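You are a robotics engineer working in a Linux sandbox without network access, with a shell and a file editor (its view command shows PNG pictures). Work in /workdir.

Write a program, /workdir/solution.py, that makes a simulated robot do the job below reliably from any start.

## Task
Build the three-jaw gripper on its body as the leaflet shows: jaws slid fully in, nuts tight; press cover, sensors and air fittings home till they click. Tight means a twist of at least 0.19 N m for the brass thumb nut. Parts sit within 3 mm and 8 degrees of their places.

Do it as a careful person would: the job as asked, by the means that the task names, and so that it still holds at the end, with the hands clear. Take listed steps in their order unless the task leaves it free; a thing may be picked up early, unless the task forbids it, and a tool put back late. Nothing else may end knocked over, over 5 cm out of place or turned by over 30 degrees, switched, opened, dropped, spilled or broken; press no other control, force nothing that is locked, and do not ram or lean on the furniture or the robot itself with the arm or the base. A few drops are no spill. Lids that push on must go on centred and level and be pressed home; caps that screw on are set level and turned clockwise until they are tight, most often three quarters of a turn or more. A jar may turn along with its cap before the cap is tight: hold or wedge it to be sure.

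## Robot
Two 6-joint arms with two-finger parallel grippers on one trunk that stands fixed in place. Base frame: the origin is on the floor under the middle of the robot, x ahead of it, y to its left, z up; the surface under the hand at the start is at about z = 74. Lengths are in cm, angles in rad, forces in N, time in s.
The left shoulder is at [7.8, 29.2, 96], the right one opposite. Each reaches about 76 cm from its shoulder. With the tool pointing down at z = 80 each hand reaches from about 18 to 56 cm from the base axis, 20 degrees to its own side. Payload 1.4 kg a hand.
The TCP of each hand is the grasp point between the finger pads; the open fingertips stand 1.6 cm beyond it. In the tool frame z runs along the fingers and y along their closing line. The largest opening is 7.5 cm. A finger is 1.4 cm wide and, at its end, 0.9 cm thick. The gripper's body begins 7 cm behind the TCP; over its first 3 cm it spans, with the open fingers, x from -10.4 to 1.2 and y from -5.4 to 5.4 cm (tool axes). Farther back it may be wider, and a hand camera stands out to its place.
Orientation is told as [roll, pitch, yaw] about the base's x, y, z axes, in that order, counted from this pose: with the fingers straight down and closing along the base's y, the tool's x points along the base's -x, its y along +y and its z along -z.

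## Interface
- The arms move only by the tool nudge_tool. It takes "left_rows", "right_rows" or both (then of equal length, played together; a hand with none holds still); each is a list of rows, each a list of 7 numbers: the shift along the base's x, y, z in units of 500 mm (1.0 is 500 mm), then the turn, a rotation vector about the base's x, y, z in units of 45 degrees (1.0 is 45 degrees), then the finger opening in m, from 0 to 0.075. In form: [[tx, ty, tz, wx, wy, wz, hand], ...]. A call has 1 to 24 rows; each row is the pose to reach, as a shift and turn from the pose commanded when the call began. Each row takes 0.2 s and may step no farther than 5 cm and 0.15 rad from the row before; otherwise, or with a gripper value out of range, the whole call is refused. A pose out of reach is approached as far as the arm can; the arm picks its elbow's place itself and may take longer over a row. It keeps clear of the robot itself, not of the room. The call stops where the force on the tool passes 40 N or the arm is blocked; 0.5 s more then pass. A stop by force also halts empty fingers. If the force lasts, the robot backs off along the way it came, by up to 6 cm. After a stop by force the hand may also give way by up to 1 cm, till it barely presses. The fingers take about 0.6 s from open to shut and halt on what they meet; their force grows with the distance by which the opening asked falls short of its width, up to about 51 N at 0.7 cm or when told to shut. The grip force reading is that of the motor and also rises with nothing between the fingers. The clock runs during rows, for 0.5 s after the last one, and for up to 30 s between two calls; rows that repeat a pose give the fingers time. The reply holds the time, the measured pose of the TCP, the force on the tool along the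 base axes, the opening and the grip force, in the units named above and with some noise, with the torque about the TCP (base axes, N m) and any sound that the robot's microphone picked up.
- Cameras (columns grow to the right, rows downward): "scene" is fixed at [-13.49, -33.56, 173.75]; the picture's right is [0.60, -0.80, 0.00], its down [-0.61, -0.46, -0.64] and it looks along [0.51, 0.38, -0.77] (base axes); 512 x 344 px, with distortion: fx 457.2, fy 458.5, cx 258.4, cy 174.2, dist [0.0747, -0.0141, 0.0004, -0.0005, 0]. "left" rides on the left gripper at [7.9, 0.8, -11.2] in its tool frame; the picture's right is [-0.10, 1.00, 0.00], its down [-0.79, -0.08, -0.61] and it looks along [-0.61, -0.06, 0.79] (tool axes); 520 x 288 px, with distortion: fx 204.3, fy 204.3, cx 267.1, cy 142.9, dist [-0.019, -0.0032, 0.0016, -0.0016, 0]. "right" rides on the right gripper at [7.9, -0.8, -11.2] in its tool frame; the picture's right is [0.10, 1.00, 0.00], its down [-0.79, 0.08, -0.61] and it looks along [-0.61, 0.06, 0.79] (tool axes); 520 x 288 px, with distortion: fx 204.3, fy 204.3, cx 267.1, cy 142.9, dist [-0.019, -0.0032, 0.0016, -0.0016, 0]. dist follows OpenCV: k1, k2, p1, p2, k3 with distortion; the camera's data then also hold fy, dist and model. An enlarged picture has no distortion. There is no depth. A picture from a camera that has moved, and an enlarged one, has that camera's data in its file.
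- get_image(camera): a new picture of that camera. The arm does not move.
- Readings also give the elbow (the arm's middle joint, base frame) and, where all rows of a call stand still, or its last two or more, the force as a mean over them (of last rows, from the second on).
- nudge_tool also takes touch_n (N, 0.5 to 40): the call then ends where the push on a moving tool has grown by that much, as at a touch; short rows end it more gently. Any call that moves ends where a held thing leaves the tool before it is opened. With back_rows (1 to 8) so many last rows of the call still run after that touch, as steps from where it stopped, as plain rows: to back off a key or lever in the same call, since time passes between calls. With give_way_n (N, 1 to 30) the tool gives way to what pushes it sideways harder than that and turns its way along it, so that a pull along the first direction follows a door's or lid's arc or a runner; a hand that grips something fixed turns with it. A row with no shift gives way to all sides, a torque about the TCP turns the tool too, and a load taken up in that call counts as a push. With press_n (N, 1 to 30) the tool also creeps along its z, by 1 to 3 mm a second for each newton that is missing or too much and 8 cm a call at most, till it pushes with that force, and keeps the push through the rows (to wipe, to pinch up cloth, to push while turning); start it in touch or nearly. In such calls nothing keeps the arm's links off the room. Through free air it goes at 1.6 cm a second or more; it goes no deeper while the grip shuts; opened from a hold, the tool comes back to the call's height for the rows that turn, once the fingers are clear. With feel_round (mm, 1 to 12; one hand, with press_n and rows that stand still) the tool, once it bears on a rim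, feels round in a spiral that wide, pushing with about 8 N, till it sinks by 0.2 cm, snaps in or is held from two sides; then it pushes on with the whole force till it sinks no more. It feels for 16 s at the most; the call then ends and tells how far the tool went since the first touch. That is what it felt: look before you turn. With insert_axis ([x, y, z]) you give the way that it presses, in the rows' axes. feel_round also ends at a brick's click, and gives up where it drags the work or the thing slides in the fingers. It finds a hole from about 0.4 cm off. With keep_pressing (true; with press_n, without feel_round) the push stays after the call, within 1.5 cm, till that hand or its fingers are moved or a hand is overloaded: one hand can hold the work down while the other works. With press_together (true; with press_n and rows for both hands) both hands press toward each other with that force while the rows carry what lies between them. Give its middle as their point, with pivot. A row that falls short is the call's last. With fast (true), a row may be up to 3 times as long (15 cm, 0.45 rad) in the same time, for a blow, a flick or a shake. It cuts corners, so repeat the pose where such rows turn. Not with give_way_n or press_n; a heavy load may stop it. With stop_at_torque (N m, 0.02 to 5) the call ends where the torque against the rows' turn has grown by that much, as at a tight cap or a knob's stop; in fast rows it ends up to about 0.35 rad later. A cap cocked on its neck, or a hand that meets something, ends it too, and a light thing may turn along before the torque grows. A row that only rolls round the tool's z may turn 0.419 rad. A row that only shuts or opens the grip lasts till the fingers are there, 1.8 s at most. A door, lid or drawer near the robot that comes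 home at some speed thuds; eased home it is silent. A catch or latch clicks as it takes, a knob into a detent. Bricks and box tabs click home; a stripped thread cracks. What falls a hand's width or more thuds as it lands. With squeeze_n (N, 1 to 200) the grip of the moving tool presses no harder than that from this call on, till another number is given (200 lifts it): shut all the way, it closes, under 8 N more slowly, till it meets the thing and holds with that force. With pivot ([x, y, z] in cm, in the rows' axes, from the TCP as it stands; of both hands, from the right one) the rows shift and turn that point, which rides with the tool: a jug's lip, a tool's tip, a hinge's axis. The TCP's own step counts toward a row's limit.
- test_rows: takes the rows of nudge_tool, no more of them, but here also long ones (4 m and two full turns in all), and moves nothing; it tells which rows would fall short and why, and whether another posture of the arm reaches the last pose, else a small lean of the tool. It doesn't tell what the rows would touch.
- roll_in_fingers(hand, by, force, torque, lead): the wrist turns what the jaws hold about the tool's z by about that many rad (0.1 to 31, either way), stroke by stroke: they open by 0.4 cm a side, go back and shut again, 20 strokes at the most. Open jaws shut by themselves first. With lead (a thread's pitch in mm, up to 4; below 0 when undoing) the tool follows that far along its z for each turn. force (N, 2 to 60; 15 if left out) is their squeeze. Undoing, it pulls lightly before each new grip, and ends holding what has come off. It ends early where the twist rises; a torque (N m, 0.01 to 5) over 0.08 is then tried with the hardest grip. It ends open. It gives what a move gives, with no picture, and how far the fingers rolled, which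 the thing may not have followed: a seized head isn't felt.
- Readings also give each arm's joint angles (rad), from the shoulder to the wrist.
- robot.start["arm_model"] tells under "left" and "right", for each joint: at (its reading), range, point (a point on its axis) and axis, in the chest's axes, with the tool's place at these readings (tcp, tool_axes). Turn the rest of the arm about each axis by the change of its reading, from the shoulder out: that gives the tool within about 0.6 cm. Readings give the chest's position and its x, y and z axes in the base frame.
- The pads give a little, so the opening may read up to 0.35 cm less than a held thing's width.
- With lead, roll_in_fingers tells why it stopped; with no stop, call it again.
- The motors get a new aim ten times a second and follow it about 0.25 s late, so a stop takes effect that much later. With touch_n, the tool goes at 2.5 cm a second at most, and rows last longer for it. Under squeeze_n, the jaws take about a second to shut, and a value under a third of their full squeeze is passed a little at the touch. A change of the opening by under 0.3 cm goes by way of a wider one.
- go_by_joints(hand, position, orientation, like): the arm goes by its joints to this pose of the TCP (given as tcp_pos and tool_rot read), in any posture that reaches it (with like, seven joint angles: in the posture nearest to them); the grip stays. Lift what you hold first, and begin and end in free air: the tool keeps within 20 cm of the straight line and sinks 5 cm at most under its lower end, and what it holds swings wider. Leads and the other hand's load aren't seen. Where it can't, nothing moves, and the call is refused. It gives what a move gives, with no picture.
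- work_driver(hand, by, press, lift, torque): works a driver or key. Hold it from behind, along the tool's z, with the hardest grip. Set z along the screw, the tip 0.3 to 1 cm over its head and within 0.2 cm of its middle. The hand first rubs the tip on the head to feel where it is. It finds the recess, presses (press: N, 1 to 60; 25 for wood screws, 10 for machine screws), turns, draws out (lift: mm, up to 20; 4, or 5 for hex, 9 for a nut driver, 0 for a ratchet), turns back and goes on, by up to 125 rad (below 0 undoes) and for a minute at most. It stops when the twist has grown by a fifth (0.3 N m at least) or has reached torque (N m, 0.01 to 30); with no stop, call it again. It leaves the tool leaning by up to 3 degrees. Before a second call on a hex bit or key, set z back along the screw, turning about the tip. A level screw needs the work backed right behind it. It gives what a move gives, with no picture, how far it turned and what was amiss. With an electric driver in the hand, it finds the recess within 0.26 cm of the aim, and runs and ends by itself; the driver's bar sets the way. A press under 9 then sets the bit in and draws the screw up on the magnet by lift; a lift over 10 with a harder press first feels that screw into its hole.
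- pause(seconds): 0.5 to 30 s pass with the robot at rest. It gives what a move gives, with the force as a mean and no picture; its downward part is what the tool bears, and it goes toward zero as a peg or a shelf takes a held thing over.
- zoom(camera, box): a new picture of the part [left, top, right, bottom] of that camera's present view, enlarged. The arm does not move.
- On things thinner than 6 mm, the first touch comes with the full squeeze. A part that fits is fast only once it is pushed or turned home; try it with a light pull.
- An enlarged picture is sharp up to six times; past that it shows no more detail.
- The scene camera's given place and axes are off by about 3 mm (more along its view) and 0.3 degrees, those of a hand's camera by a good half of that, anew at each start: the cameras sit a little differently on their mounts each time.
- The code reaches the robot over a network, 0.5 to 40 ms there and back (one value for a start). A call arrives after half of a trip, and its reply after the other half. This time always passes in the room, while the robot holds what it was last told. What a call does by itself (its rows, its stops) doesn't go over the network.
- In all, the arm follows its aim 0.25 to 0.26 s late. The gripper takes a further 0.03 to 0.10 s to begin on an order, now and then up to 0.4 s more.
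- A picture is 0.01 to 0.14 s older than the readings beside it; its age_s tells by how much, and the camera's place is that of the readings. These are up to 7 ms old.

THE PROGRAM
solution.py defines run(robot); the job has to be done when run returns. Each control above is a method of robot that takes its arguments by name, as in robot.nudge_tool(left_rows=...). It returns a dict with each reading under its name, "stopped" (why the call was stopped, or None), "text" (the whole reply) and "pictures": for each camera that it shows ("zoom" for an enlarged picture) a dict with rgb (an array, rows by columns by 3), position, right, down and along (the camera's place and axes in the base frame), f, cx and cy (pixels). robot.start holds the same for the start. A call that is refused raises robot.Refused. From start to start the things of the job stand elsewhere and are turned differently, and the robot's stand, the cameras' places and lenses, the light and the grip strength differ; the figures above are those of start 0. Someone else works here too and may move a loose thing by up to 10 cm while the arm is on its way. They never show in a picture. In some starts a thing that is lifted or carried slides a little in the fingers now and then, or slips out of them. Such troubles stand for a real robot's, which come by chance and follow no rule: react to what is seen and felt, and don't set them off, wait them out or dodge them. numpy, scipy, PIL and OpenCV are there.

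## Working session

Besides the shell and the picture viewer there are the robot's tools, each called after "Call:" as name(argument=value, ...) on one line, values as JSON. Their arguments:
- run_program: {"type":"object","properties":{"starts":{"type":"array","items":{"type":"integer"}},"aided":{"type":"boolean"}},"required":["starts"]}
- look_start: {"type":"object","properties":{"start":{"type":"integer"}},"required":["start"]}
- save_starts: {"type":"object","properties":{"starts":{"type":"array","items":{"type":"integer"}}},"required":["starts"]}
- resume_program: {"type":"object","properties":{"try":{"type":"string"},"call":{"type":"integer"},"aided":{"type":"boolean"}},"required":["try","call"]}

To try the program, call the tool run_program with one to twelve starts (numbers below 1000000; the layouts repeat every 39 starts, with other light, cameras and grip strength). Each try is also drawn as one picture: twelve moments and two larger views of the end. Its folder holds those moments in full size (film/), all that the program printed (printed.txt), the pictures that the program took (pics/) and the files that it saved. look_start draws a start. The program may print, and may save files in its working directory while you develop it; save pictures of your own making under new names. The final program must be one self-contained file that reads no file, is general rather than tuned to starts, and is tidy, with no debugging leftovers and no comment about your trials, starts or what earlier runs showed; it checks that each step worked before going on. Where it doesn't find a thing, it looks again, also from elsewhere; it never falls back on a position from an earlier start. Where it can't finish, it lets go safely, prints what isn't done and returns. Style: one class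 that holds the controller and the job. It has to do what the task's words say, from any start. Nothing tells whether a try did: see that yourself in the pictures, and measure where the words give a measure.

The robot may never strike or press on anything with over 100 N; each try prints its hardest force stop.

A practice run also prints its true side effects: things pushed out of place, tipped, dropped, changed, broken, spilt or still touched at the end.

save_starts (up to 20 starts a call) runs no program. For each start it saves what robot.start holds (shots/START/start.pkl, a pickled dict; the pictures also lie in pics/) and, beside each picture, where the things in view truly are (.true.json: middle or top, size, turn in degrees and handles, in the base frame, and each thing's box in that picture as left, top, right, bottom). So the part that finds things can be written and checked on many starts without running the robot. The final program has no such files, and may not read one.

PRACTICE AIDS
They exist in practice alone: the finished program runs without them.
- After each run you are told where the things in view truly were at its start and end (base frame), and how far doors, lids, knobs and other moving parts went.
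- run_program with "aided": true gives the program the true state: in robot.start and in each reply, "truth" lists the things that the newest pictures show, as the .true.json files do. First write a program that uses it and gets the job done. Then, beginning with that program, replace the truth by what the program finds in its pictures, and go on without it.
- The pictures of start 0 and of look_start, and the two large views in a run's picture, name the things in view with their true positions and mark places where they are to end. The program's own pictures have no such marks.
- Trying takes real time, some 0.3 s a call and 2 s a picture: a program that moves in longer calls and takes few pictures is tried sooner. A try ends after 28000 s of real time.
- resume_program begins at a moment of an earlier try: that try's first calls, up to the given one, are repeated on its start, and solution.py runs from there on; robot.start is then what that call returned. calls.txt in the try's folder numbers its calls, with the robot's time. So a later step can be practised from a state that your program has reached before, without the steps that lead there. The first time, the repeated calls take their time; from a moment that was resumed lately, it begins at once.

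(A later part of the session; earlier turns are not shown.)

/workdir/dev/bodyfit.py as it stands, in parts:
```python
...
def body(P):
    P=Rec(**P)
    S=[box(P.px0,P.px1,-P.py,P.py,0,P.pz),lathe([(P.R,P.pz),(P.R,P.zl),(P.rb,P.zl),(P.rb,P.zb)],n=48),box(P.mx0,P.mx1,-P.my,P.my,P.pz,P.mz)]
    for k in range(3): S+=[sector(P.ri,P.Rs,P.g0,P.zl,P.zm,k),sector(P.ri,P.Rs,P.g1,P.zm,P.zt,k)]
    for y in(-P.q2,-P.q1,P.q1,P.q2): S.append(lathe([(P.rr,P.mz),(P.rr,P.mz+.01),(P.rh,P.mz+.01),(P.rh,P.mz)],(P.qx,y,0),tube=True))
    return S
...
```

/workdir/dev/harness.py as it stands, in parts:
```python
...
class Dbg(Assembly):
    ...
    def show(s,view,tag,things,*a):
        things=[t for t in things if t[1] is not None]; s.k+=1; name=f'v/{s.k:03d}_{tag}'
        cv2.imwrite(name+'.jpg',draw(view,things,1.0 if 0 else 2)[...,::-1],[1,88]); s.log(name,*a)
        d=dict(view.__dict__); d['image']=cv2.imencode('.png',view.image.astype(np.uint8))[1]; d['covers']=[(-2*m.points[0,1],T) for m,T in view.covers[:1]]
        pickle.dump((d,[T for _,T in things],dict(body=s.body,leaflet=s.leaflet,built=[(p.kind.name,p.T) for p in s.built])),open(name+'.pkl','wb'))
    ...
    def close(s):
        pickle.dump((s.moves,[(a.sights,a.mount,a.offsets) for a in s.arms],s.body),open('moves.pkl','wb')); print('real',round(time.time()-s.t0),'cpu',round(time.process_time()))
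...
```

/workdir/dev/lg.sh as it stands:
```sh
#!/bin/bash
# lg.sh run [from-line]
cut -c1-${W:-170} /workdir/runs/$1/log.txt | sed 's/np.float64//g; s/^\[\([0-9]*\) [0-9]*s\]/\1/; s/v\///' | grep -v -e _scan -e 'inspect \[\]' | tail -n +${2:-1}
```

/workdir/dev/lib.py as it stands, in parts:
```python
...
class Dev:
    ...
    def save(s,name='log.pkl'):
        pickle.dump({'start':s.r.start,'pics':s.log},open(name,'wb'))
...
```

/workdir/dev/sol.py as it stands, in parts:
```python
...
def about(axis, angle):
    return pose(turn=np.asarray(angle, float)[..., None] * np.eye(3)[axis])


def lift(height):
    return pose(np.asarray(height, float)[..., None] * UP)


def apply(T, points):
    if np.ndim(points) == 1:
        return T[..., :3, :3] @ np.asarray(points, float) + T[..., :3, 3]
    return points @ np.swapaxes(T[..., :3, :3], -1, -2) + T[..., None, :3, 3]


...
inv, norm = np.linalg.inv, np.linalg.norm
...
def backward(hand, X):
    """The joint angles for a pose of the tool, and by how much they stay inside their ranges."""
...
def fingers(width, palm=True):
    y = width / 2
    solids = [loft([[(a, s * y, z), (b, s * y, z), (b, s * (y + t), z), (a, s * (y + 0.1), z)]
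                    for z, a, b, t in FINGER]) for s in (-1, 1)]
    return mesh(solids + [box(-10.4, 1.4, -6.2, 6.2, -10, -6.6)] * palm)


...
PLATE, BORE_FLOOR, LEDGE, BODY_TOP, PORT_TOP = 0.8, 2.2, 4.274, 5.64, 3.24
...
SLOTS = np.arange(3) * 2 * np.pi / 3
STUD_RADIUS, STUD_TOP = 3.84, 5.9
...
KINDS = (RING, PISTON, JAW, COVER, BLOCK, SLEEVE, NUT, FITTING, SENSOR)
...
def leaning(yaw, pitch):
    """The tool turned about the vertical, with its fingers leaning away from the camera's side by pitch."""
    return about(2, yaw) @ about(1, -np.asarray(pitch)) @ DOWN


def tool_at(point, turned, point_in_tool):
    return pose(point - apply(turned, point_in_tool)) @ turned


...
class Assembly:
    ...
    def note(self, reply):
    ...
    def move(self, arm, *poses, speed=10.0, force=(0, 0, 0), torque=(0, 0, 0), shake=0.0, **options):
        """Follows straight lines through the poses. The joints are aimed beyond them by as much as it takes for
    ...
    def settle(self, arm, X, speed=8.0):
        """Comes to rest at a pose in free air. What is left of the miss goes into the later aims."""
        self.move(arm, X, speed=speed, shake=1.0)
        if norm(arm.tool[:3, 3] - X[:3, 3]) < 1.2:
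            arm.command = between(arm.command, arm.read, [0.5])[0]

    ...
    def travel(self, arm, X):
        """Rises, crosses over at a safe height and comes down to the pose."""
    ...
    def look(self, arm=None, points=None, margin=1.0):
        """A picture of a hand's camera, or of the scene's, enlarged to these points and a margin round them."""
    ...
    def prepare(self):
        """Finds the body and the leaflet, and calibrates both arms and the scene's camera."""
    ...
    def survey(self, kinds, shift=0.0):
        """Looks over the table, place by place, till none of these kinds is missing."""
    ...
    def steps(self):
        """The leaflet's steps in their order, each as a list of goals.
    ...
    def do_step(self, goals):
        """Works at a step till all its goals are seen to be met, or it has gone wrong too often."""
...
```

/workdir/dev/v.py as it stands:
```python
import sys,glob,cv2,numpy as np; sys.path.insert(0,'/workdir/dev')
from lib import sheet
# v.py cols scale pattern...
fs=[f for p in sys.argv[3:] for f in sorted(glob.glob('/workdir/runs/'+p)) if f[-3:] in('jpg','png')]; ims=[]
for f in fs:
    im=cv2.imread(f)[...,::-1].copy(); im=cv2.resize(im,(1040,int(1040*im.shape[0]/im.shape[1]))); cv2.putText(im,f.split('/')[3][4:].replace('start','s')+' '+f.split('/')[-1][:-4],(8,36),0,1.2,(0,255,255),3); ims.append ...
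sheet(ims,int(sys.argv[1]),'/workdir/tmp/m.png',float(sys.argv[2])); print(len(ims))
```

```bash
cd /workdir; W=150 dev/lg.sh 030_start2 | grep -e 'done jaw' -e 'plan jaw' -e 'STEP DONE' | head; cat dev/dbg.py | head -60
```

```text
125 STEP DONE ring
150 STEP DONE piston
150 plan jaw ((0.6071412286332697), 'left', array([46.786, 41.089, 73.652]), array([47.153, 12.574, 78.274]))
194 114_done jaw 0.839 [-0.093 -0.074 -0.246  0.006 -0.     0.001]
194 plan jaw ((1.2403580507737102), 'left', array([65.343, 36.691, 73.63 ]), array([47.094,  5.924, 78.274]))
228 126_done jaw 0.751 [ 0.358 -0.002 -0.082 -0.002 -0.008  0.008]
241 132_done jaw 0.658 [ 0.007  0.027 -0.164 -0.021 -0.008 -0.022]
241 plan jaw ((4.602660910230137), 'left', array([64.027, 44.032, 73.714]), array([ 28.64, -10.  ,  74.  ]))
264 plan jaw ((0.9575105883130955), 'left', array([28.726, -9.827, 74.757]), array([52.883,  9.198, 78.274]))
295 153_done jaw 0.642 [ 0.463 -0.169 -0.289  0.03   0.005 -0.001]
import sys,pickle,glob,time,os; sys.path.insert(0,'/workdir/dev')
from sol import *
from lib import sheet
np.set_printoptions(precision=3,suppress=True,linewidth=190)
def draw(v,things,scale=2,others=(),gamma=.7,col=(255,0,255)):
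    im=cv2.resize((255*(v.image.clip(0,255)/255)**gamma).astype(np.uint8),None,fx=scale,fy=scale,interpolation=cv2.INTER_CUBIC)
    for i,(m,T) in enumerate(things):
        for u in pixels(v,apply(T,outline(v,m,T,[*others,*things[:i],*things[i+1:]],3.0/scale)[0])):
            x,y=np.round((u+.5)*scale-.5).astype(int); im[y,x]=col; im[y,min(x+1,im.shape[1]-1)]=(255,255,0)
    return im
def start(n): return pickle.load(open(f'/workdir/shots/{n}/start.pkl','rb'))
```

```bash
cd /workdir; cat > solution.py <<'E'
import sys; sys.path.insert(0,'/workdir/dev')
from harness import *
def run(robot):
    s=Dbg(robot)
    try:
        _,cal,s.body=pickle.load(open('/workdir/runs/030_start2/moves.pkl','rb'))
        for a,(si,m,o) in zip(s.arms,cal): a.mount,a.offsets=m,o; a.parked=True; a.home=None
        s.note(s.reply)
        for a in s.arms: a.aim=a.q; a.command=a.read
        arm=s.arms[0]; arm.opening=7.5
        F=s.body@about(2,SLOTS[1]); top=apply(F,np.array([STUD_RADIUS,0,LEDGE+STUD_TOP]))
        yaw=np.arctan2(F[1,0],F[0,0])+np.pi
        R=leaning(yaw,0.0); print('yaw',yaw,backward('left',tool_at(top,R,np.zeros(3))))
        s.move(arm,lift(5)@arm.tool); s.travel(arm,tool_at(top,R,np.array([-4,3.75,4.])))
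        v=s.look(None,apply(arm.tool,fingers(7.5).points)); s.show(v,'side',[(fingers(7.5),arm.tool)])
        out=[]
        for x in (-9,-7,-5.5,-4.5,-3.5,-2.5,-1.5,0,1.2):
            for dy in (-0.9,0.1,0.8,1.5,2.2):
                P=lambda z:tool_at(top,R,np.array([x,3.75+dy,z]))
                s.settle(arm,P(2.6)); res=None
                for z in np.arange(1.2,-7.6 if x<-2 else -2.6,-1.2):
                    s.move(arm,P(z),speed=3); p=apply(inv(arm.tool),top); out.append((x,dy,z,*p,*arm.force))
                    if p[2]-z>0.5 or norm(p[:2]-(x,3.75+dy))>0.8: res=p; break
                print(x,dy,'free' if res is None else (res-(0,3.75,0)).round(2),z.round(1),arm.force)
                s.move(arm,P(2.6),speed=8)
        np.save('probe.npy',out)
    except Exception: traceback.print_exc(file=sys.stdout)
    s.close()
E
```

```text
(no output)
```

Call:
resume_program(try="030_start2", call=194)

```text
start 2: the program ran to its end; ended at 762 s after 364 calls; force stops 0; side effects: none; picture: runs/031_start2/film.png
truly, at the start (base frame, cm): red buffer ring middle [34.1, 47.8, 74.6], turned 9.0 degrees; steel piston middle [62.5, 9.9, 75.7], turned -40.0 degrees; dark steel jaw middle [64.1, 44.7, 76.9], turned -179.0 degrees; blue stepped block middle [45.1, 57.4, 75.1], turned -135.0 degrees; green grip sleeve middle [38.0, -9.9, 75.1], turned 60.0 degrees; dark steel jaw middle [47.4, 41.9, 76.9], turned -153.0 degrees; blue stepped block middle [39.7, 37.4, 75.1], turned -118.0 degrees; green grip sleeve middle [38.1, -15.3, 75.1], turned -133.0 degrees; dark steel jaw middle [65.2, 37.3, 76.9], turned 178.0 degrees; blue stepped block middle [32.6, 31.6, 75.1], turned 90.0 degrees; green grip sleeve middle [29.1, 9.4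, 75.1], turned -58.0 degrees; black round cover middle [35.2, 23.5, 74.7], turned 83.0 degrees; brass thumb nut middle [30.9, 15.0, 74.7], turned -55.0 degrees; brass thumb nut middle [63.1, -7.0, 74.7], turned 3.0 degrees; brass thumb nut middle [33.0, -31.0, 74.7], turned 136.0 degrees; orange sensor middle [60.5, 1.1, 76.7], turned -155.0 degrees
truly, at the end (base frame, cm): red buffer ring middle [49.0, 10.0, 76.8], turned -130.0 degrees; steel piston middle [49.0, 10.0, 79.1], turned -55.0 degrees; dark steel jaw middle [64.1, 44.7, 76.9], turned -179.0 degrees; blue stepped block middle [45.1, 57.4, 75.1], turned -135.0 degrees; green grip sleeve middle [38.0, -9.9, 75.1], turned 60.0 degrees; dark steel jaw middle [45.2, 19.4, 77.3], turned 120.0 degrees; blue stepped block middle [39.7, 37.4, 75.1], turned -118.0 degrees; green grip sleeve middle [38.1, -15.3, 75.1], turned -133.0 degrees; dark steel jaw middle [65.2, 37.3, 76.9], turned 178.0 degrees; blue stepped block middle [32.6, 31.6, 75.1], turned 90.0 degrees; green grip sleeve middle [29.1, 9.4, 75.1], turned -58.0 degrees; black round cover middle [35.2, 23.5, 74.7], turned 83.0 degrees; brass thumb nut middle [30.9, 15.0, 74.7], turned -55.0 degrees; brass thumb nut middle [63.1, -7.0, 74.7], turned 3.0 degrees; brass thumb nut middle [33.0, -31.0, 74.7], turned 136.0 degrees; orange sensor middle [60.5, 1.1, 76.7], turned -155.0 degrees
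yaw 5.2271649103054 (array([-0.456,  0.937,  0.772, -1.708, -0.   , -0.6  ]), np.float64(0.3433255427475983))
-9 -0.9 [-8.83 -0.92  1.9 ] 1.2 [-0.3 -1.   2.7]
-9 0.1 [-8.89 -0.01 -5.4 ] -6.0 [-0.2 -0.2  3.3]
-9 0.8 free -7.2 [0.2 0.2 0.9]
-9 1.5 free -7.2 [ 3.2 -1.6  1. ]
-9 2.2 free -7.2 [-0.4 -0.7  1.8]
-7 -0.9 [-6.68 -1.41 -2.48] -3.6 [0.1 0.7 5.2]
-7 0.1 [-6.91 -0.01 -5.23] -6.0 [ 1.8 -2.3  4.7]
-7 0.8 [-6.6   0.26 -5.58] -7.2 [-0.3 -0.3  7.4]
-7 1.5 free -7.2 [ 1.2 -0.7  3.7]
-7 2.2 free -7.2 [-3.5  0.7  2.8]
-5.5 -0.9 [-5.39 -0.87 -5.98] -7.2 [-1.3 -0.8  8. ]
-5.5 0.1 [-5.44  0.08 -5.98] -7.2 [ 0.5 -0.7  6.3]
-5.5 0.8 [-5.48  0.81 -6.01] -7.2 [-4.1  2.4  8.5]
-5.5 1.5 [-5.59  1.49 -5.99] -7.2 [-1.4 -0.5  9. ]
-5.5 2.2 [-5.5   2.28 -5.97] -7.2 [ 1.2 -1.2  7.6]
-4.5 -0.9 [-4.38 -0.86 -5.6 ] -7.2 [-0.5 -0.5  8.5]
-4.5 0.1 [-4.44  0.09 -5.59] -7.2 [ 0.3 -0.6  9.4]
-4.5 0.8 [-4.44  0.88 -5.6 ] -7.2 [-6.3  1.9  9.2]
-4.5 1.5 [-4.46  1.5  -5.62] -7.2 [ 1.2 -0.6 10.2]
-4.5 2.2 [-4.53  2.22 -5.58] -7.2 [-1.2 -0.3  9.4]
-3.5 -0.9 [-3.48 -0.81 -4.16] -4.8 [-6.4  0.9  5. ]
-3.5 0.1 [-3.52  0.14 -4.15] -4.8 [ 1.2 -1.   4.4]
-3.5 0.8 [-3.35  0.82 -5.59] -7.2 [-4.   0.4  9.4]
-3.5 1.5 [-3.5   1.55 -4.14] -4.8 [ 0.5 -1.2  5.2]
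-3.5 2.2 [-3.4   2.22 -4.13] -4.8 [ 0.3 -0.4  6.2]
-2.5 -0.9 [-2.38 -0.86 -4.15] -4.8 [ 0.8 -0.7  5.4]
-2.5 0.1 [-2.36  0.13 -4.14] -4.8 [-3.6  0.7  6.2]
-2.5 0.8 [-2.49  0.76 -4.36] -6.0 [-1.5  0.2  9.4]
-2.5 1.5 [-2.41  1.52 -4.13] -4.8 [ 0.8 -0.2  5. ]
-2.5 2.2 [-2.32  2.18 -4.12] -4.8 [ 2.7 -2.4  5.5]
-1.5 -0.9 free -2.4 [-4.5  3.2  0.9]
-1.5 0.1 free -2.4 [ 1.  -0.4  1.9]
-1.5 0.8 free -2.4 [-0.2 -0.5  2. ]
-1.5 1.5 free -2.4 [-2.3  0.4  2.3]
-1.5 2.2 free -2.4 [-0.1  0.1  1.6]
0 -0.9 free -2.4 [ 1.2 -0.1  2.1]
0 0.1 free -2.4 [ 0.  -1.1  2.3]
0 0.8 free -2.4 [-1.2  0.8  2.2]
0 1.5 free -2.4 [0.3 0.5 2.6]
0 2.2 free -2.4 [ 1.  -0.2  2.1]
1.2 -0.9 free -2.4 [ 1.4 -0.6  1.9]
1.2 0.1 free -2.4 [ 2.8 -1.9  3. ]
1.2 0.8 free -2.4 [ 0.9 -1.2  3.2]
1.2 1.5 free -2.4 [ 3.5 -1.9  1.2]
1.2 2.2 free -2.4 [ 0.3 -0.3  1.8]
real 354 cpu 5
```

View /workdir/runs/031_start2/v/001_side.jpg

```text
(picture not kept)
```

```bash
cd /workdir; python3 - <<'E'
s=open('solution.py').read()
a=s.index("        _,cal"); b=s.index("        arm=s.arms[0]; arm.opening")
s=s[:a]+"""        s.prepare(); s.survey([RING,PISTON,JAW]); st=s.steps()
        s.do_step(st[0]); s.do_step(st[1]); s.do_step(st[2][1:2])
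"""+s[b:]
s=s.replace("for x in (-9,-7,-5.5,-4.5,-3.5,-2.5,-1.5,0,1.2)","for x in (-9.5,-8,-6.5,-5.5,-4.5,-3.5,-2.5,-1.5,0,1.2)").replace("-7.6 if x<-2 else -2.6","-7.6 if x<-4 else -5 if x<-3 else -2.6")
s=s.replace("        out=[]","""        for k,yy in enumerate((1.2,2.4)):
            s.travel(arm,tool_at(np.array([45,20,90.]),leaning(yaw+yy-0.6,0.0),np.zeros(3))); v=s.look(None,apply(arm.tool,fingers(7.5).points)); s.show(v,'side',[(fingers(7.5),arm.tool)])
        s.travel(arm,tool_at(top,R,np.array([-4,3.75,4.])))
        out=[]""")
open('solution.py','w').write(s)
E
```

```text
(no output)
```

Call:
run_program(starts=[2])

```text
start 2: the program ran to its end; ended at 750 s after 536 calls; force stops 0; side effects: none; picture: runs/032_start2/film.png
truly, at the start (base frame, cm): red buffer ring middle [34.1, 47.8, 74.6], turned 9.0 degrees; steel piston middle [62.5, 9.9, 75.7], turned -40.0 degrees; dark steel jaw middle [64.1, 44.7, 76.9], turned -179.0 degrees; blue stepped block middle [45.1, 57.4, 75.1], turned -135.0 degrees; green grip sleeve middle [38.0, -9.9, 75.1], turned 60.0 degrees; dark steel jaw middle [47.4, 41.9, 76.9], turned -153.0 degrees; blue stepped block middle [39.7, 37.4, 75.1], turned -118.0 degrees; green grip sleeve middle [38.1, -15.3, 75.1], turned -133.0 degrees; dark steel jaw middle [65.2, 37.3, 76.9], turned 178.0 degrees; blue stepped block middle [32.6, 31.6, 75.1], turned 90.0 degrees; green grip sleeve middle [29.1, 9.4, 75.1], turned -58.0 degrees; black round cover middle [35.2, 23.5, 74.7], turned 83.0 degrees; brass thumb nut middle [30.9, 15.0, 74.7], turned -55.0 degrees; brass thumb nut middle [63.1, -7.0, 74.7], turned 3.0 degrees; brass thumb nut middle [33.0, -31.0, 74.7], turned 136.0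 degrees; orange sensor middle [60.5, 1.1, 76.7], turned -155.0 degrees
truly, at the end (base frame, cm): steel piston middle [49.0, 10.0, 79.1], turned -50.0 degrees; dark steel jaw middle [64.1, 44.7, 76.9], turned -179.0 degrees; blue stepped block middle [45.1, 57.4, 75.1], turned -135.0 degrees; green grip sleeve middle [38.0, -9.9, 75.1], turned 60.0 degrees; dark steel jaw middle [47.3, 12.9, 81.1], turned 120.0 degrees; blue stepped block middle [39.7, 37.4, 75.1], turned -118.0 degrees; dark steel jaw middle [65.2, 37.3, 76.9], turned 178.0 degrees; blue stepped block middle [32.6, 31.6, 75.1], turned 90.0 degrees; green grip sleeve middle [29.1, 9.4, 75.1], turned -58.0 degrees; black round cover middle [35.2, 23.5, 74.7], turned 83.0 degrees; brass thumb nut middle [30.9, 15.0, 74.7], turned -55.0 degrees; brass thumb nut middle [63.1, -7.0, 74.7], turned 3.0 degrees; brass thumb nut middle [33.0, -31.0, 74.7], turned 136.0 degrees; orange sensor middle [60.5, 1.1, 76.7], turned -155.0 degrees; orange sensor middle [42.1, -12.1, 76.7], turned -136.0 degrees; blue air fitting middle [49.5, -18.2, 76.0], turned -47.0 degrees
yaw 5.229020376753654 (array([-0.454,  0.937,  0.77 , -1.708, -0.   , -0.6  ]), np.float64(0.3426102349968314))
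-9.5 -0.9 free -7.2 [ 0.1 -2.   1.2]
-9.5 0.1 free -7.2 [ 0.3 -1.3  3.3]
-9.5 0.8 [-9.4   0.7  -4.92] -6.0 [-1.4  0.8  8.2]
-9.5 1.5 [-9.36  1.38 -4.95] -6.0 [-1.3 -0.2  8.8]
-9.5 2.2 [-9.31  2.24 -4.98] -6.0 [-2.3  2.   8.5]
-8 -0.9 free -7.2 [-0.1 -0.4  2.9]
-8 0.1 [-7.98  0.12 -3.57] -4.8 [-1.4 -0.4  9.3]
-8 0.8 [-7.9   0.63 -3.57] -4.8 [-0.4 -1.1  9.1]
-8 1.5 [-7.89  1.43 -3.56] -4.8 [-1.8 -0.2  9.2]
-8 2.2 [-8.    2.13 -3.56] -4.8 [-1.7  0.7  7.8]
-6.5 -0.9 [-6.38 -0.84 -6.51] -7.2 [-0.9  1.2  5.2]
-6.5 0.1 [-6.34 -0.02 -5.75] -7.2 [-3.4  1.4  8.3]
-6.5 0.8 [-6.28  0.72 -3.5 ] -4.8 [ 3.9 -2.   8.2]
-6.5 1.5 [-6.47  1.43 -3.55] -4.8 [-1.6  0.   8.3]
-6.5 2.2 [-6.48  2.17 -3.54] -4.8 [-2.5  0.1  6.8]
-5.5 -0.9 [-5.56 -0.81 -6.04] -7.2 [-4.7  3.1  7.5]
-5.5 0.1 [-5.52 -0.04 -3.55] -4.8 [ 0.7 -1.   9. ]
-5.5 0.8 [-5.5   0.62 -3.54] -4.8 [ 1.6 -0.9  8.9]
-5.5 1.5 [-5.3   1.38 -1.49] -2.4 [ 0.7 -0.9  6.2]
-5.5 2.2 [-5.46  2.16 -3.51] -4.8 [-1.1  0.5  6.3]
-4.5 -0.9 [-4.4  -0.87 -4.98] -6.0 [ 0.1 -1.6  5.3]
-4.5 0.1 [-4.43 -0.02 -1.49] -2.4 [ 1.6 -0.9  6.2]
-4.5 0.8 [-4.46  0.77 -1.49] -2.4 [ 1.1 -0.1  6.6]
-4.5 1.5 [-4.39  1.39 -1.49] -2.4 [ 1.6 -1.6  6. ]
-4.5 2.2 [-4.3   2.16 -3.51] -4.8 [ 0.5 -1.1  7.1]
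-3.5 -0.9 [-3.35 -0.87 -4.2 ] -4.8 [-2.6  1.4  4.8]
-3.5 0.1 [-3.33  0.01  0.28] -1.2 [ 4.5 -3.3  9.4]
-3.5 0.8 [-3.48  0.74  0.3 ] -1.2 [ 3.5 -2.9  8.6]
-3.5 1.5 [-3.37  1.36 -1.46] -2.4 [-3.7  1.6  5.1]
-3.5 2.2 [-3.4   2.06 -3.49] -4.8 [-0.3  0.   7.3]
-2.5 -0.9 free -2.4 [ 0.9 -0.4  2.1]
-2.5 0.1 [-2.49  0.02  0.28] -1.2 [ 4.3 -3.1  9.3]
-2.5 0.8 [-2.47  0.66  0.28] -1.2 [ 3.9 -2.5  9.7]
-2.5 1.5 [-2.4   1.56 -1.49] -2.4 [ 0.7 -1.   5.2]
-2.5 2.2 free -2.4 [-3.6  2.5  1.6]
-1.5 -0.9 free -2.4 [-0.6 -0.3  1.6]
-1.5 0.1 free -2.4 [ 0.  -0.1  1.9]
-1.5 0.8 [-1.36  0.46  0.35] -1.2 [ 5.9 -3.   8.9]
-1.5 1.5 [-1.38  1.35 -1.48] -2.4 [-1.5  1.8  4.1]
-1.5 2.2 free -2.4 [ 1.5 -1.7  2. ]
0 -0.9 free -2.4 [ 0.8 -1.6  1.8]
0 0.1 [ 0.19 -0.2   1.51] 0.0 [ 6.9 -5.2  8.3]
0 0.8 [0.08 0.55 1.54] 0.0 [ 1.9 -2.4 10.1]
0 1.5 [ 0.04  1.46 -1.17] -2.4 [ 5.4 -2.3  6. ]
0 2.2 free -2.4 [ 0.8 -0.6  2.5]
1.2 -0.9 free -2.4 [ 0.9 -0.3  1.6]
1.2 0.1 free -2.4 [0.5 0.5 2.4]
1.2 0.8 free -2.4 [-2.7  1.2  2.2]
1.2 1.5 free -2.4 [-0.4 -0.9  1.9]
1.2 2.2 free -2.4 [ 0.9 -0.5  3.1]
real 809 cpu 106
```

```bash
cd /workdir; W=150 dev/lg.sh 030_start12 | awk '($1>=172 && $1<=200)||($1>=326&&$1<=345)'; sed -n 176,183p runs/030_start12/calls.txt; echo; W=150 dev/lg.sh 030_start2 | awk '($1>=360 && $1<=372)||($1>=890&&$1<=915)';  W=150 dev/lg.sh 030_start0 | awk '($1>=742 && $1<=756)'; cat dev/bench.py; cat dev/layouts.py | head -40
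```

```text
172 096_inspect [('jaw', 0, 0.69)]
176 097_between 0.849 [-0.042 -0.009  0.025] [-0.003  0.001 -0.003]
177 reach [ 0.071 -0.041 -0.14 ]
178 098_between 0.844 [ 0.03  -0.022  0.072] [-0.003 -0.001  0.002]
179 gripped jaw left 0.47 0.6 pitch 11.179
180 TROUBLE the jaw has slipped out of the fingers
181 TROUBLE in recovery the left arm was stopped: stopped in row 1 (left hand): the held thing left the tool; the commanded pose is now the mea
184 plan jaw ((0.9242284695143973), 'right', array([54.333, -0.008, 73.6  ]), array([41.301,  3.527, 78.274]))
188 100_inspect [('jaw', 0, 0.48)]
192 101_between 0.635 [-0.013  0.07  -0.034] [-0.002  0.003 -0.002]
193 reach [ 0.169  0.36  -0.055]
194 reach [ 0.201  0.182 -0.046]
195 reach [-0.039  0.02  -0.034]
196 102_between 0.633 [-0.229  0.007  0.044] [-0.001  0.003  0.006]
197 gripped jaw right 0.48 0.6 pitch 30.925
199 103_held 0.632 [ 0.007 -0.    -0.014  0.    -0.003  0.   ] [ 0.097 -0.     0.939]
199 bring 0.416 [41.301  3.527 78.274]
328 156_body 0.745 [-0.121  0.096  0.136  0.004  0.     0.005]
328 157_done cover 0.597 [-0.043  0.003  0.076  0.001  0.005  0.   ]
328 STEP DONE cover
328 plan block ((1.0196610098810854), 'left', array([47.36 , 32.603, 73.771]), array([47.075,  0.227, 79.674]))
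334 TROUBLE the block is not recognised from close by
337 plan block ((1.142069643599467), 'left', array([52.731, 13.564, 73.503]), array([47.075,  0.227, 79.674]))
341 163_inspect [('block', 0, 0.78)]
345 164_between 0.796 [-0.024  0.054  0.014] [ 0.     0.001 -0.001]
176 255.7 s zoom
177 259.0 s nudge_tool
178 259.0 s zoom
179 260.7 s nudge_tool
180 261.8 s nudge_tool
181 262.7 s nudge_tool
182 263.4 s nudge_tool
183 264.5 s nudge_tool

363 184_body 0.81 [ 0.015 -0.128  0.13  -0.002 -0.003 -0.001]
363 185_stack 0.886 [ 0.194 -0.018  0.003  0.001 -0.     0.   ]
363 186_done block 0.881 [-0.139 -0.025 -0.07   0.003  0.003 -0.   ]
363 plan block ((1.0823856689904072), 'left', array([32.465, 30.805, 74.084]), array([52.883,  9.198, 79.674]))
367 TROUBLE the block is not recognised from close by
370 plan block ((1.376553564106814), 'left', array([45.666, 57.579, 73.609]), array([47.094,  5.924, 79.674]))
890 392_inspect [('sensor', 0, 0.41)]
894 395_inspect [('nut', 0, 0.39)]
899 plan nut None
899 TROUBLE no nut is found that can be gripped
742 345_held 0.78 [ 0.011 -0.025 -0.022 -0.024  0.003 -0.032] [0.053 0.024 1.074]
743 346_body 0.809 [ 0.011 -0.203 -0.176 -0.001  0.005  0.003]
743 347_stack 0.822 [ 2.043 -0.033  0.034  0.    -0.001 -0.017]
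743 perch [0.064 0.027 0.641]
748 348_body 0.865 [-0.064 -0.143  0.06  -0.003  0.003 -0.005]
748 349_stack 0.284 [ 1.72   0.002  0.003  0.    -0.    -0.002]
748 350_done nut 0.616 [0.069 0.055 0.452 0.039 0.013 0.   ]
748 stroke right 26 17.189
750 351_body 0.861 [0.324 0.007 0.076 0.004 0.006 0.003]
750 352_stack 0.251 [ 1.669  0.009  0.     0.001 -0.    -0.003]
750 353_done nut 0.207 [ 0.02  -0.055  0.37   0.004  0.011 -0.   ]
750 TROUBLE the nut is not seen on its stud
756 354_body 0.835 [ 0.093  0.088  0.069 -0.005  0.     0.004]
756 355_stack 0.324 [ 1.692 -0.027 -0.001 -0.002  0.    -0.009]
756 356_done nut 0.756 [ 0.199 -0.108  0.65  -0.012  0.026 -0.   ]
756 stroke left 27 17.189
from harness import *
import json,re
def truth(n):
    out={}
    for f in glob.glob(f'/workdir/shots/{n%39}/pics/*.true.json'):
        for t in json.load(open(f))['things']:
            out[(t['name'],tuple(np.round(t['centre'])))]=t
    return list(out.values())
if __name__=='__main__':
    R={}; t0=time.process_time(); bad=[]
    for run in sys.argv[1:]:
        tr=truth(int(run.split('start')[1])); tone={}
        for f in sorted(glob.glob(f'/workdir/runs/{run}/v/*_inspect.pkl')):
            v,Ts,w=loadview(f); things=[(BODY,w.body),(RACK,w.body),(LEAFLET,w.leaflet),(STAND,np.eye(4))]
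            t=table_tone(v,things); t=tone[v.name]=t if t is not None else tone.get(v.name,np.array([.08,-.22,4.9]))
            maps=colour_maps(v,t)
            for th in tr:
                kind=[k for k in KINDS if k.name in th['name'].split()][0]; m=np.array(th['centre'])+(-.7,0,0)
                if norm(pixels(v,m)-v.size/2)>110: continue
                kn=open_ground(v,kind.colour,things); lk=maps[kind.colour]
                bl=sorted(blobs(v,lk*kn,.6),key=lambda b:norm(b[1]-m))[:1]
                if not bl or norm(bl[0][1]-m)>4: continue
                p=identify(v,lk,kn,kind.colour,bl[0][0],.3*bl[0][2],lambda p:74.,things,.3)
                yaw=0 if not p or kind.axial else (np.degrees(np.arctan2(p.T[1,0],p.T[0,0]))-th['yaw']+180)%360-180
                ok=p and p.kind is kind and abs(yaw)<4
                R.setdefault(kind.name,[]).append(f"{p.score*100:.0f}" + ('' if ok else f'!{p.kind.name}{yaw:.0f}') if p else '!')
                if not ok or p.score<.4: bad.append(draw(v,[(p.kind.shape,p.T)] if p else [],1))
    for k,r in R.items(): print(k,' '.join(r))
    print(time.process_time()-t0); bad and sheet(bad[:12],3,'/workdir/tmp/m.png',1)
import json, numpy as np, pickle, cv2
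from collections import Counter
allp={}
img=np.full((900,1400,3),255,np.uint8)
col={'red':(0,0,255),'steel':(128,128,128),'dark':(0,0,0),'blue':(255,0,0),'green':(0,160,0),'black':(128,0,128),'brass':(0,200,220),'orange':(0,128,255)}
names=Counter(); sizes={}
for s in range(39):
    for c in ('scene','left','right'):
        T=json.load(open(f'shots/{s}/pics/000_{c}.true.json'))['things']
        for t in T:
            sizes.setdefault(t['name'],set()).add(tuple(t['size'])+tuple(t['foot_top_z'])+(t['tilt'],))
    T=json.load(open(f'shots/{s}/pics/000_scene.true.json'))['things']
    for t in T:
        names[t['name']]+=1
        x,y,z=t['centre']
        cv2.circle(img,(int(700-y*10),int(880-x*10)),4,col[t['name'].split()[0]],-1)
        allp.setdefault(t['name'],[]).append(t['centre'])
    st=pickle.load(open(f'shots/{s}/start.pkl','rb'))
    print(s,len(T),T[0]['foot_top_z'][0],st['chest position'],st['left_tcp_pos'],st['right_tcp_pos'],st['pictures']['scene']['position'],st['pictures']['scene']['f'],st['pictures']['scene']['rgb'].shape,st['pictures']['left']['f'],st['pictures']['right']['f'],st['pictures']['left']['rgb'].shape,st['pictures']['left']['model'])
for g in range(-70,71,10): cv2.line(img,(700-g*10,0),(700-g*10,900),(220,220,220)); cv2.putText(img,str(g),(700-g*10,890),0,.5,(0,0,0))
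for g in range(0,81,10): cv2.line(img,(0,880-g*10),(1400,880-g*10),(220,220,220)); cv2.putText(img,str(g),(0,880-g*10),0,.5,(0,0,0))
cv2.imwrite('tmp/m.png',img)
print(names); 
for k,v in sizes.items(): print(k,sorted(v)[:4],len(v))
```

```bash
cd /workdir; ls runs/030_start12/v/1{58,59,60,61}*jpg runs/030_start2/v/1{87,88,89}*jpg;  W=150 dev/lg.sh 030_start0 | awk '($1>=728 && $1<=743)'; W=150 dev/lg.sh 030_start2 | awk '($1>=870 && $1<=935)' | grep -v -e between -e reach | head -20; python3 dev/v.py 3 0.55 '030_start12/v/15[89]*' '030_start12/v/160*' '030_start2/v/18[789]*' '030_start0/v/34[79]*'  '030_start0/v/353*' '030_start2/v/39[256]*'
```

```text
runs/030_start12/v/158_inspect.jpg
runs/030_start12/v/159_scan.jpg
runs/030_start12/v/160_inspect.jpg
runs/030_start12/v/161_inspect.jpg
runs/030_start2/v/187_scan.jpg
runs/030_start2/v/188_inspect.jpg
runs/030_start2/v/189_scan.jpg
728 dip (0, 0) [ 0.097  0.058 -0.276]
729 dip (0, 0) [ 0.059 -0.123 -0.244]
730 dip (0, 0) [ 0.144  0.135 -0.234]
731 dip (0, 0) [ 0.19  -0.135 -0.215]
733 336_held 0.777 [-0.038 -0.007  0.059 -0.009  0.004 -0.016] [0.01  0.028 1.15 ]
734 337_body 0.814 [ 0.116 -0.123 -0.309  0.003  0.006  0.001]
734 338_stack 0.834 [ 1.816 -0.049  0.046  0.003  0.001  0.006]
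736 339_held 0.777 [ 0.002 -0.087 -0.016 -0.073  0.003 -0.102] [0.023 0.024 1.129]
737 340_body 0.84 [ 0.036 -0.143 -0.061  0.002  0.004 -0.   ]
737 341_stack 0.814 [ 1.808 -0.046  0.053  0.003  0.002  0.005]
738 dip (0, 0) [ 0.083 -0.134 -0.351]
739 342_held 0.77 [ 0.017 -0.006 -0.031 -0.006 -0.002 -0.011] [0.038 0.024 1.098]
740 343_body 0.823 [-0.12  -0.008 -0.143  0.001  0.005  0.005]
740 344_stack 0.431 [ 1.766 -0.061  0.005  0.003 -0.001 -0.005]
740 perch [0.215 0.067 0.659]
741 dip (0.12, 0) [ 0.177  0.064 -0.357]
742 345_held 0.78 [ 0.011 -0.025 -0.022 -0.024  0.003 -0.032] [0.053 0.024 1.074]
743 346_body 0.809 [ 0.011 -0.203 -0.176 -0.001  0.005  0.003]
743 347_stack 0.822 [ 2.043 -0.033  0.034  0.    -0.001 -0.017]
743 perch [0.064 0.027 0.641]
872 twist 27 0.195 0.102
873 twist 28 0.308 0.214
874 twist 29 0.338 0.244
875 twist 30 0.384 0.29
876 twist 31 0.411 0.317
882 385_body 0.922 [ 0.025  0.084  0.149 -0.001  0.002  0.003]
882 386_stack 0.709 [ 0.089 -0.022 -0.01   0.004 -0.002  0.002]
882 387_done nut 0.867 [-0.078  0.017  0.129 -0.001  0.026 -0.   ]
890 392_inspect [('sensor', 0, 0.41)]
894 395_inspect [('nut', 0, 0.39)]
899 plan nut None
899 TROUBLE no nut is found that can be gripped
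12
```

View /workdir/tmp/m.png

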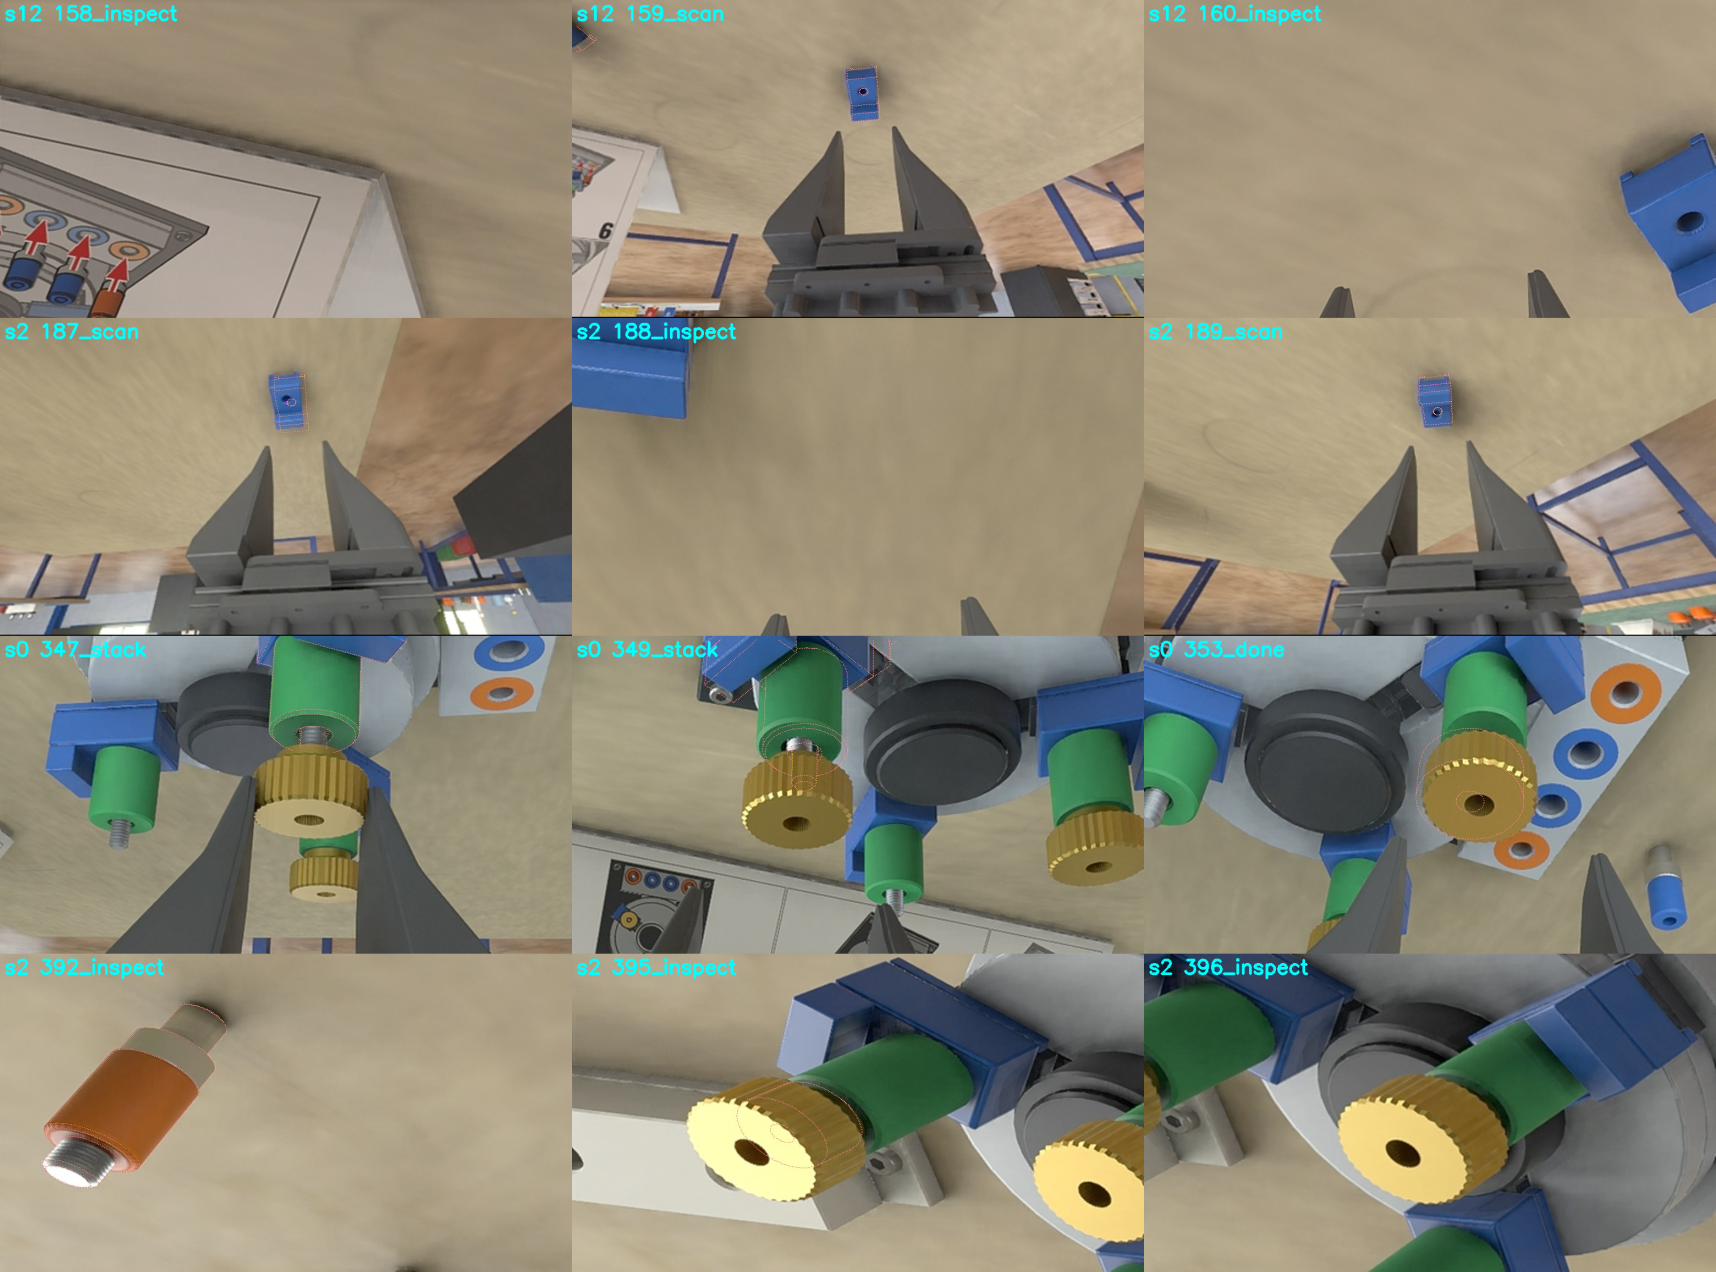

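```bash
cd /workdir; cat > tmp/a.py <<'E'
import sys; sys.path.insert(0,'/workdir/dev')
from harness import *
from scipy.spatial import ConvexHull
for k in KINDS:
    P,F=k.shape.points,k.shape.faces; v=np.linalg.det(P[F])/6; com=(P[F].sum(1)/4*v[:,None]).sum(0)/v.sum()
    H=ConvexHull(P); out={}
    for simp,eq in zip(H.simplices,H.equations):
        n=eq[:3]; h=-(eq[3]+n@com); p=com+h*n; A=P[simp]
        w=np.linalg.lstsq(np.vstack([A.T,np.ones(3)]),np.r_[p,1],rcond=None)[0]
        if w.min()>-1e-6:
            key=(round(float(np.hypot(n[0],n[1])),2),0,round(float(n[2]),2)) if k.axial else tuple(n.round(2).tolist())
            out[key]=round(float(h),2)
    print(k.name,com.round(2),out)
E
python3 tmp/a.py; python3 - <<'E'
import json,glob
t=json.load(open('/workdir/shots/7/pics/000_scene.true.json'))['things']; print([x for x in t if 'sensor' in x['name']][:1]); print([x['name'] for x in t][:30])
E
ls /workdir/runs/032_start2/v | tail -4
```

```text
ring [-0.   0.   0.6] {(1.0, 0, -0.0): 1.94, (0.0, 0, 1.0): 0.6, (0.0, 0, -1.0): 0.6}
piston [-0.   -0.    1.01] {(0.9, 0, 0.44): 1.66, (0.0, 0, -1.0): 1.01, (0.0, 0, 1.0): 2.39}
jaw [-0.48 -0.    1.03] {(0.0, -0.99, 0.14): 0.98, (0.0, 0.99, 0.14): 0.98, (-0.9, -0.0, 0.44): 1.93, (1.0, 0.0, 0.0): 1.72, (-0.0, -0.0, -1.0): 1.03, (-1.0, 0.0, 0.0): 2.04}
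cover [-0.   -0.    0.66] {(1.0, 0, 0.0): 2.29, (0.0, 0, -1.0): 0.66, (0.0, 0, 1.0): 0.74}
block [ 0.7  -0.    0.92] {(0.0, -1.0, -0.0): 1.1, (-1.0, 0.0, 0.0): 1.91, (1.0, 0.0, 0.0): 1.49, (-0.0, -0.0, -1.0): 0.92, (-0.0, 1.0, -0.0): 1.1, (-0.35, 0.0, 0.94): 1.08}
sleeve [-0.   0.   1.1] {(1.0, 0, -0.0): 0.99, (0.0, 0, -1.0): 1.1, (0.0, 0, 1.0): 1.1}
nut [0.   0.   0.85] {(1.0, 0, -0.0): 1.17, (0.0, 0, 1.0): 0.55, (0.58, 0, -0.81): 1.04, (0.0, 0, -1.0): 0.85}
fitting [0.   0.   2.24] {(1.0, 0, 0.03): 0.79, (0.0, 0, -1.0): 2.24, (0.0, 0, 1.0): 1.76}
sensor [-0.   -0.    2.86] {(1.0, 0, 0.0): 0.68, (0.0, 0, -1.0): 2.86, (0.0, 0, 1.0): 2.54}
[{'name': 'orange sensor', 'centre': [47.0, 4.4, 74.7], 'size': [1.4, 1.4, 5.4], 'yaw': 22.0, 'tilt': 90, 'foot_top_z': [73.7, 75.7], 'box': [166, 195, 172, 204]}]
['red buffer ring', 'steel piston', 'dark steel jaw', 'blue stepped block', 'green grip sleeve', 'dark steel jaw', 'blue stepped block', 'green grip sleeve', 'dark steel jaw', 'blue stepped block', 'green grip sleeve', 'black round cover', 'brass thumb nut', 'brass thumb nut', 'brass thumb nut', 'orange sensor']
107_side.jpg
107_side.pkl
108_side.jpg
108_side.pkl
```

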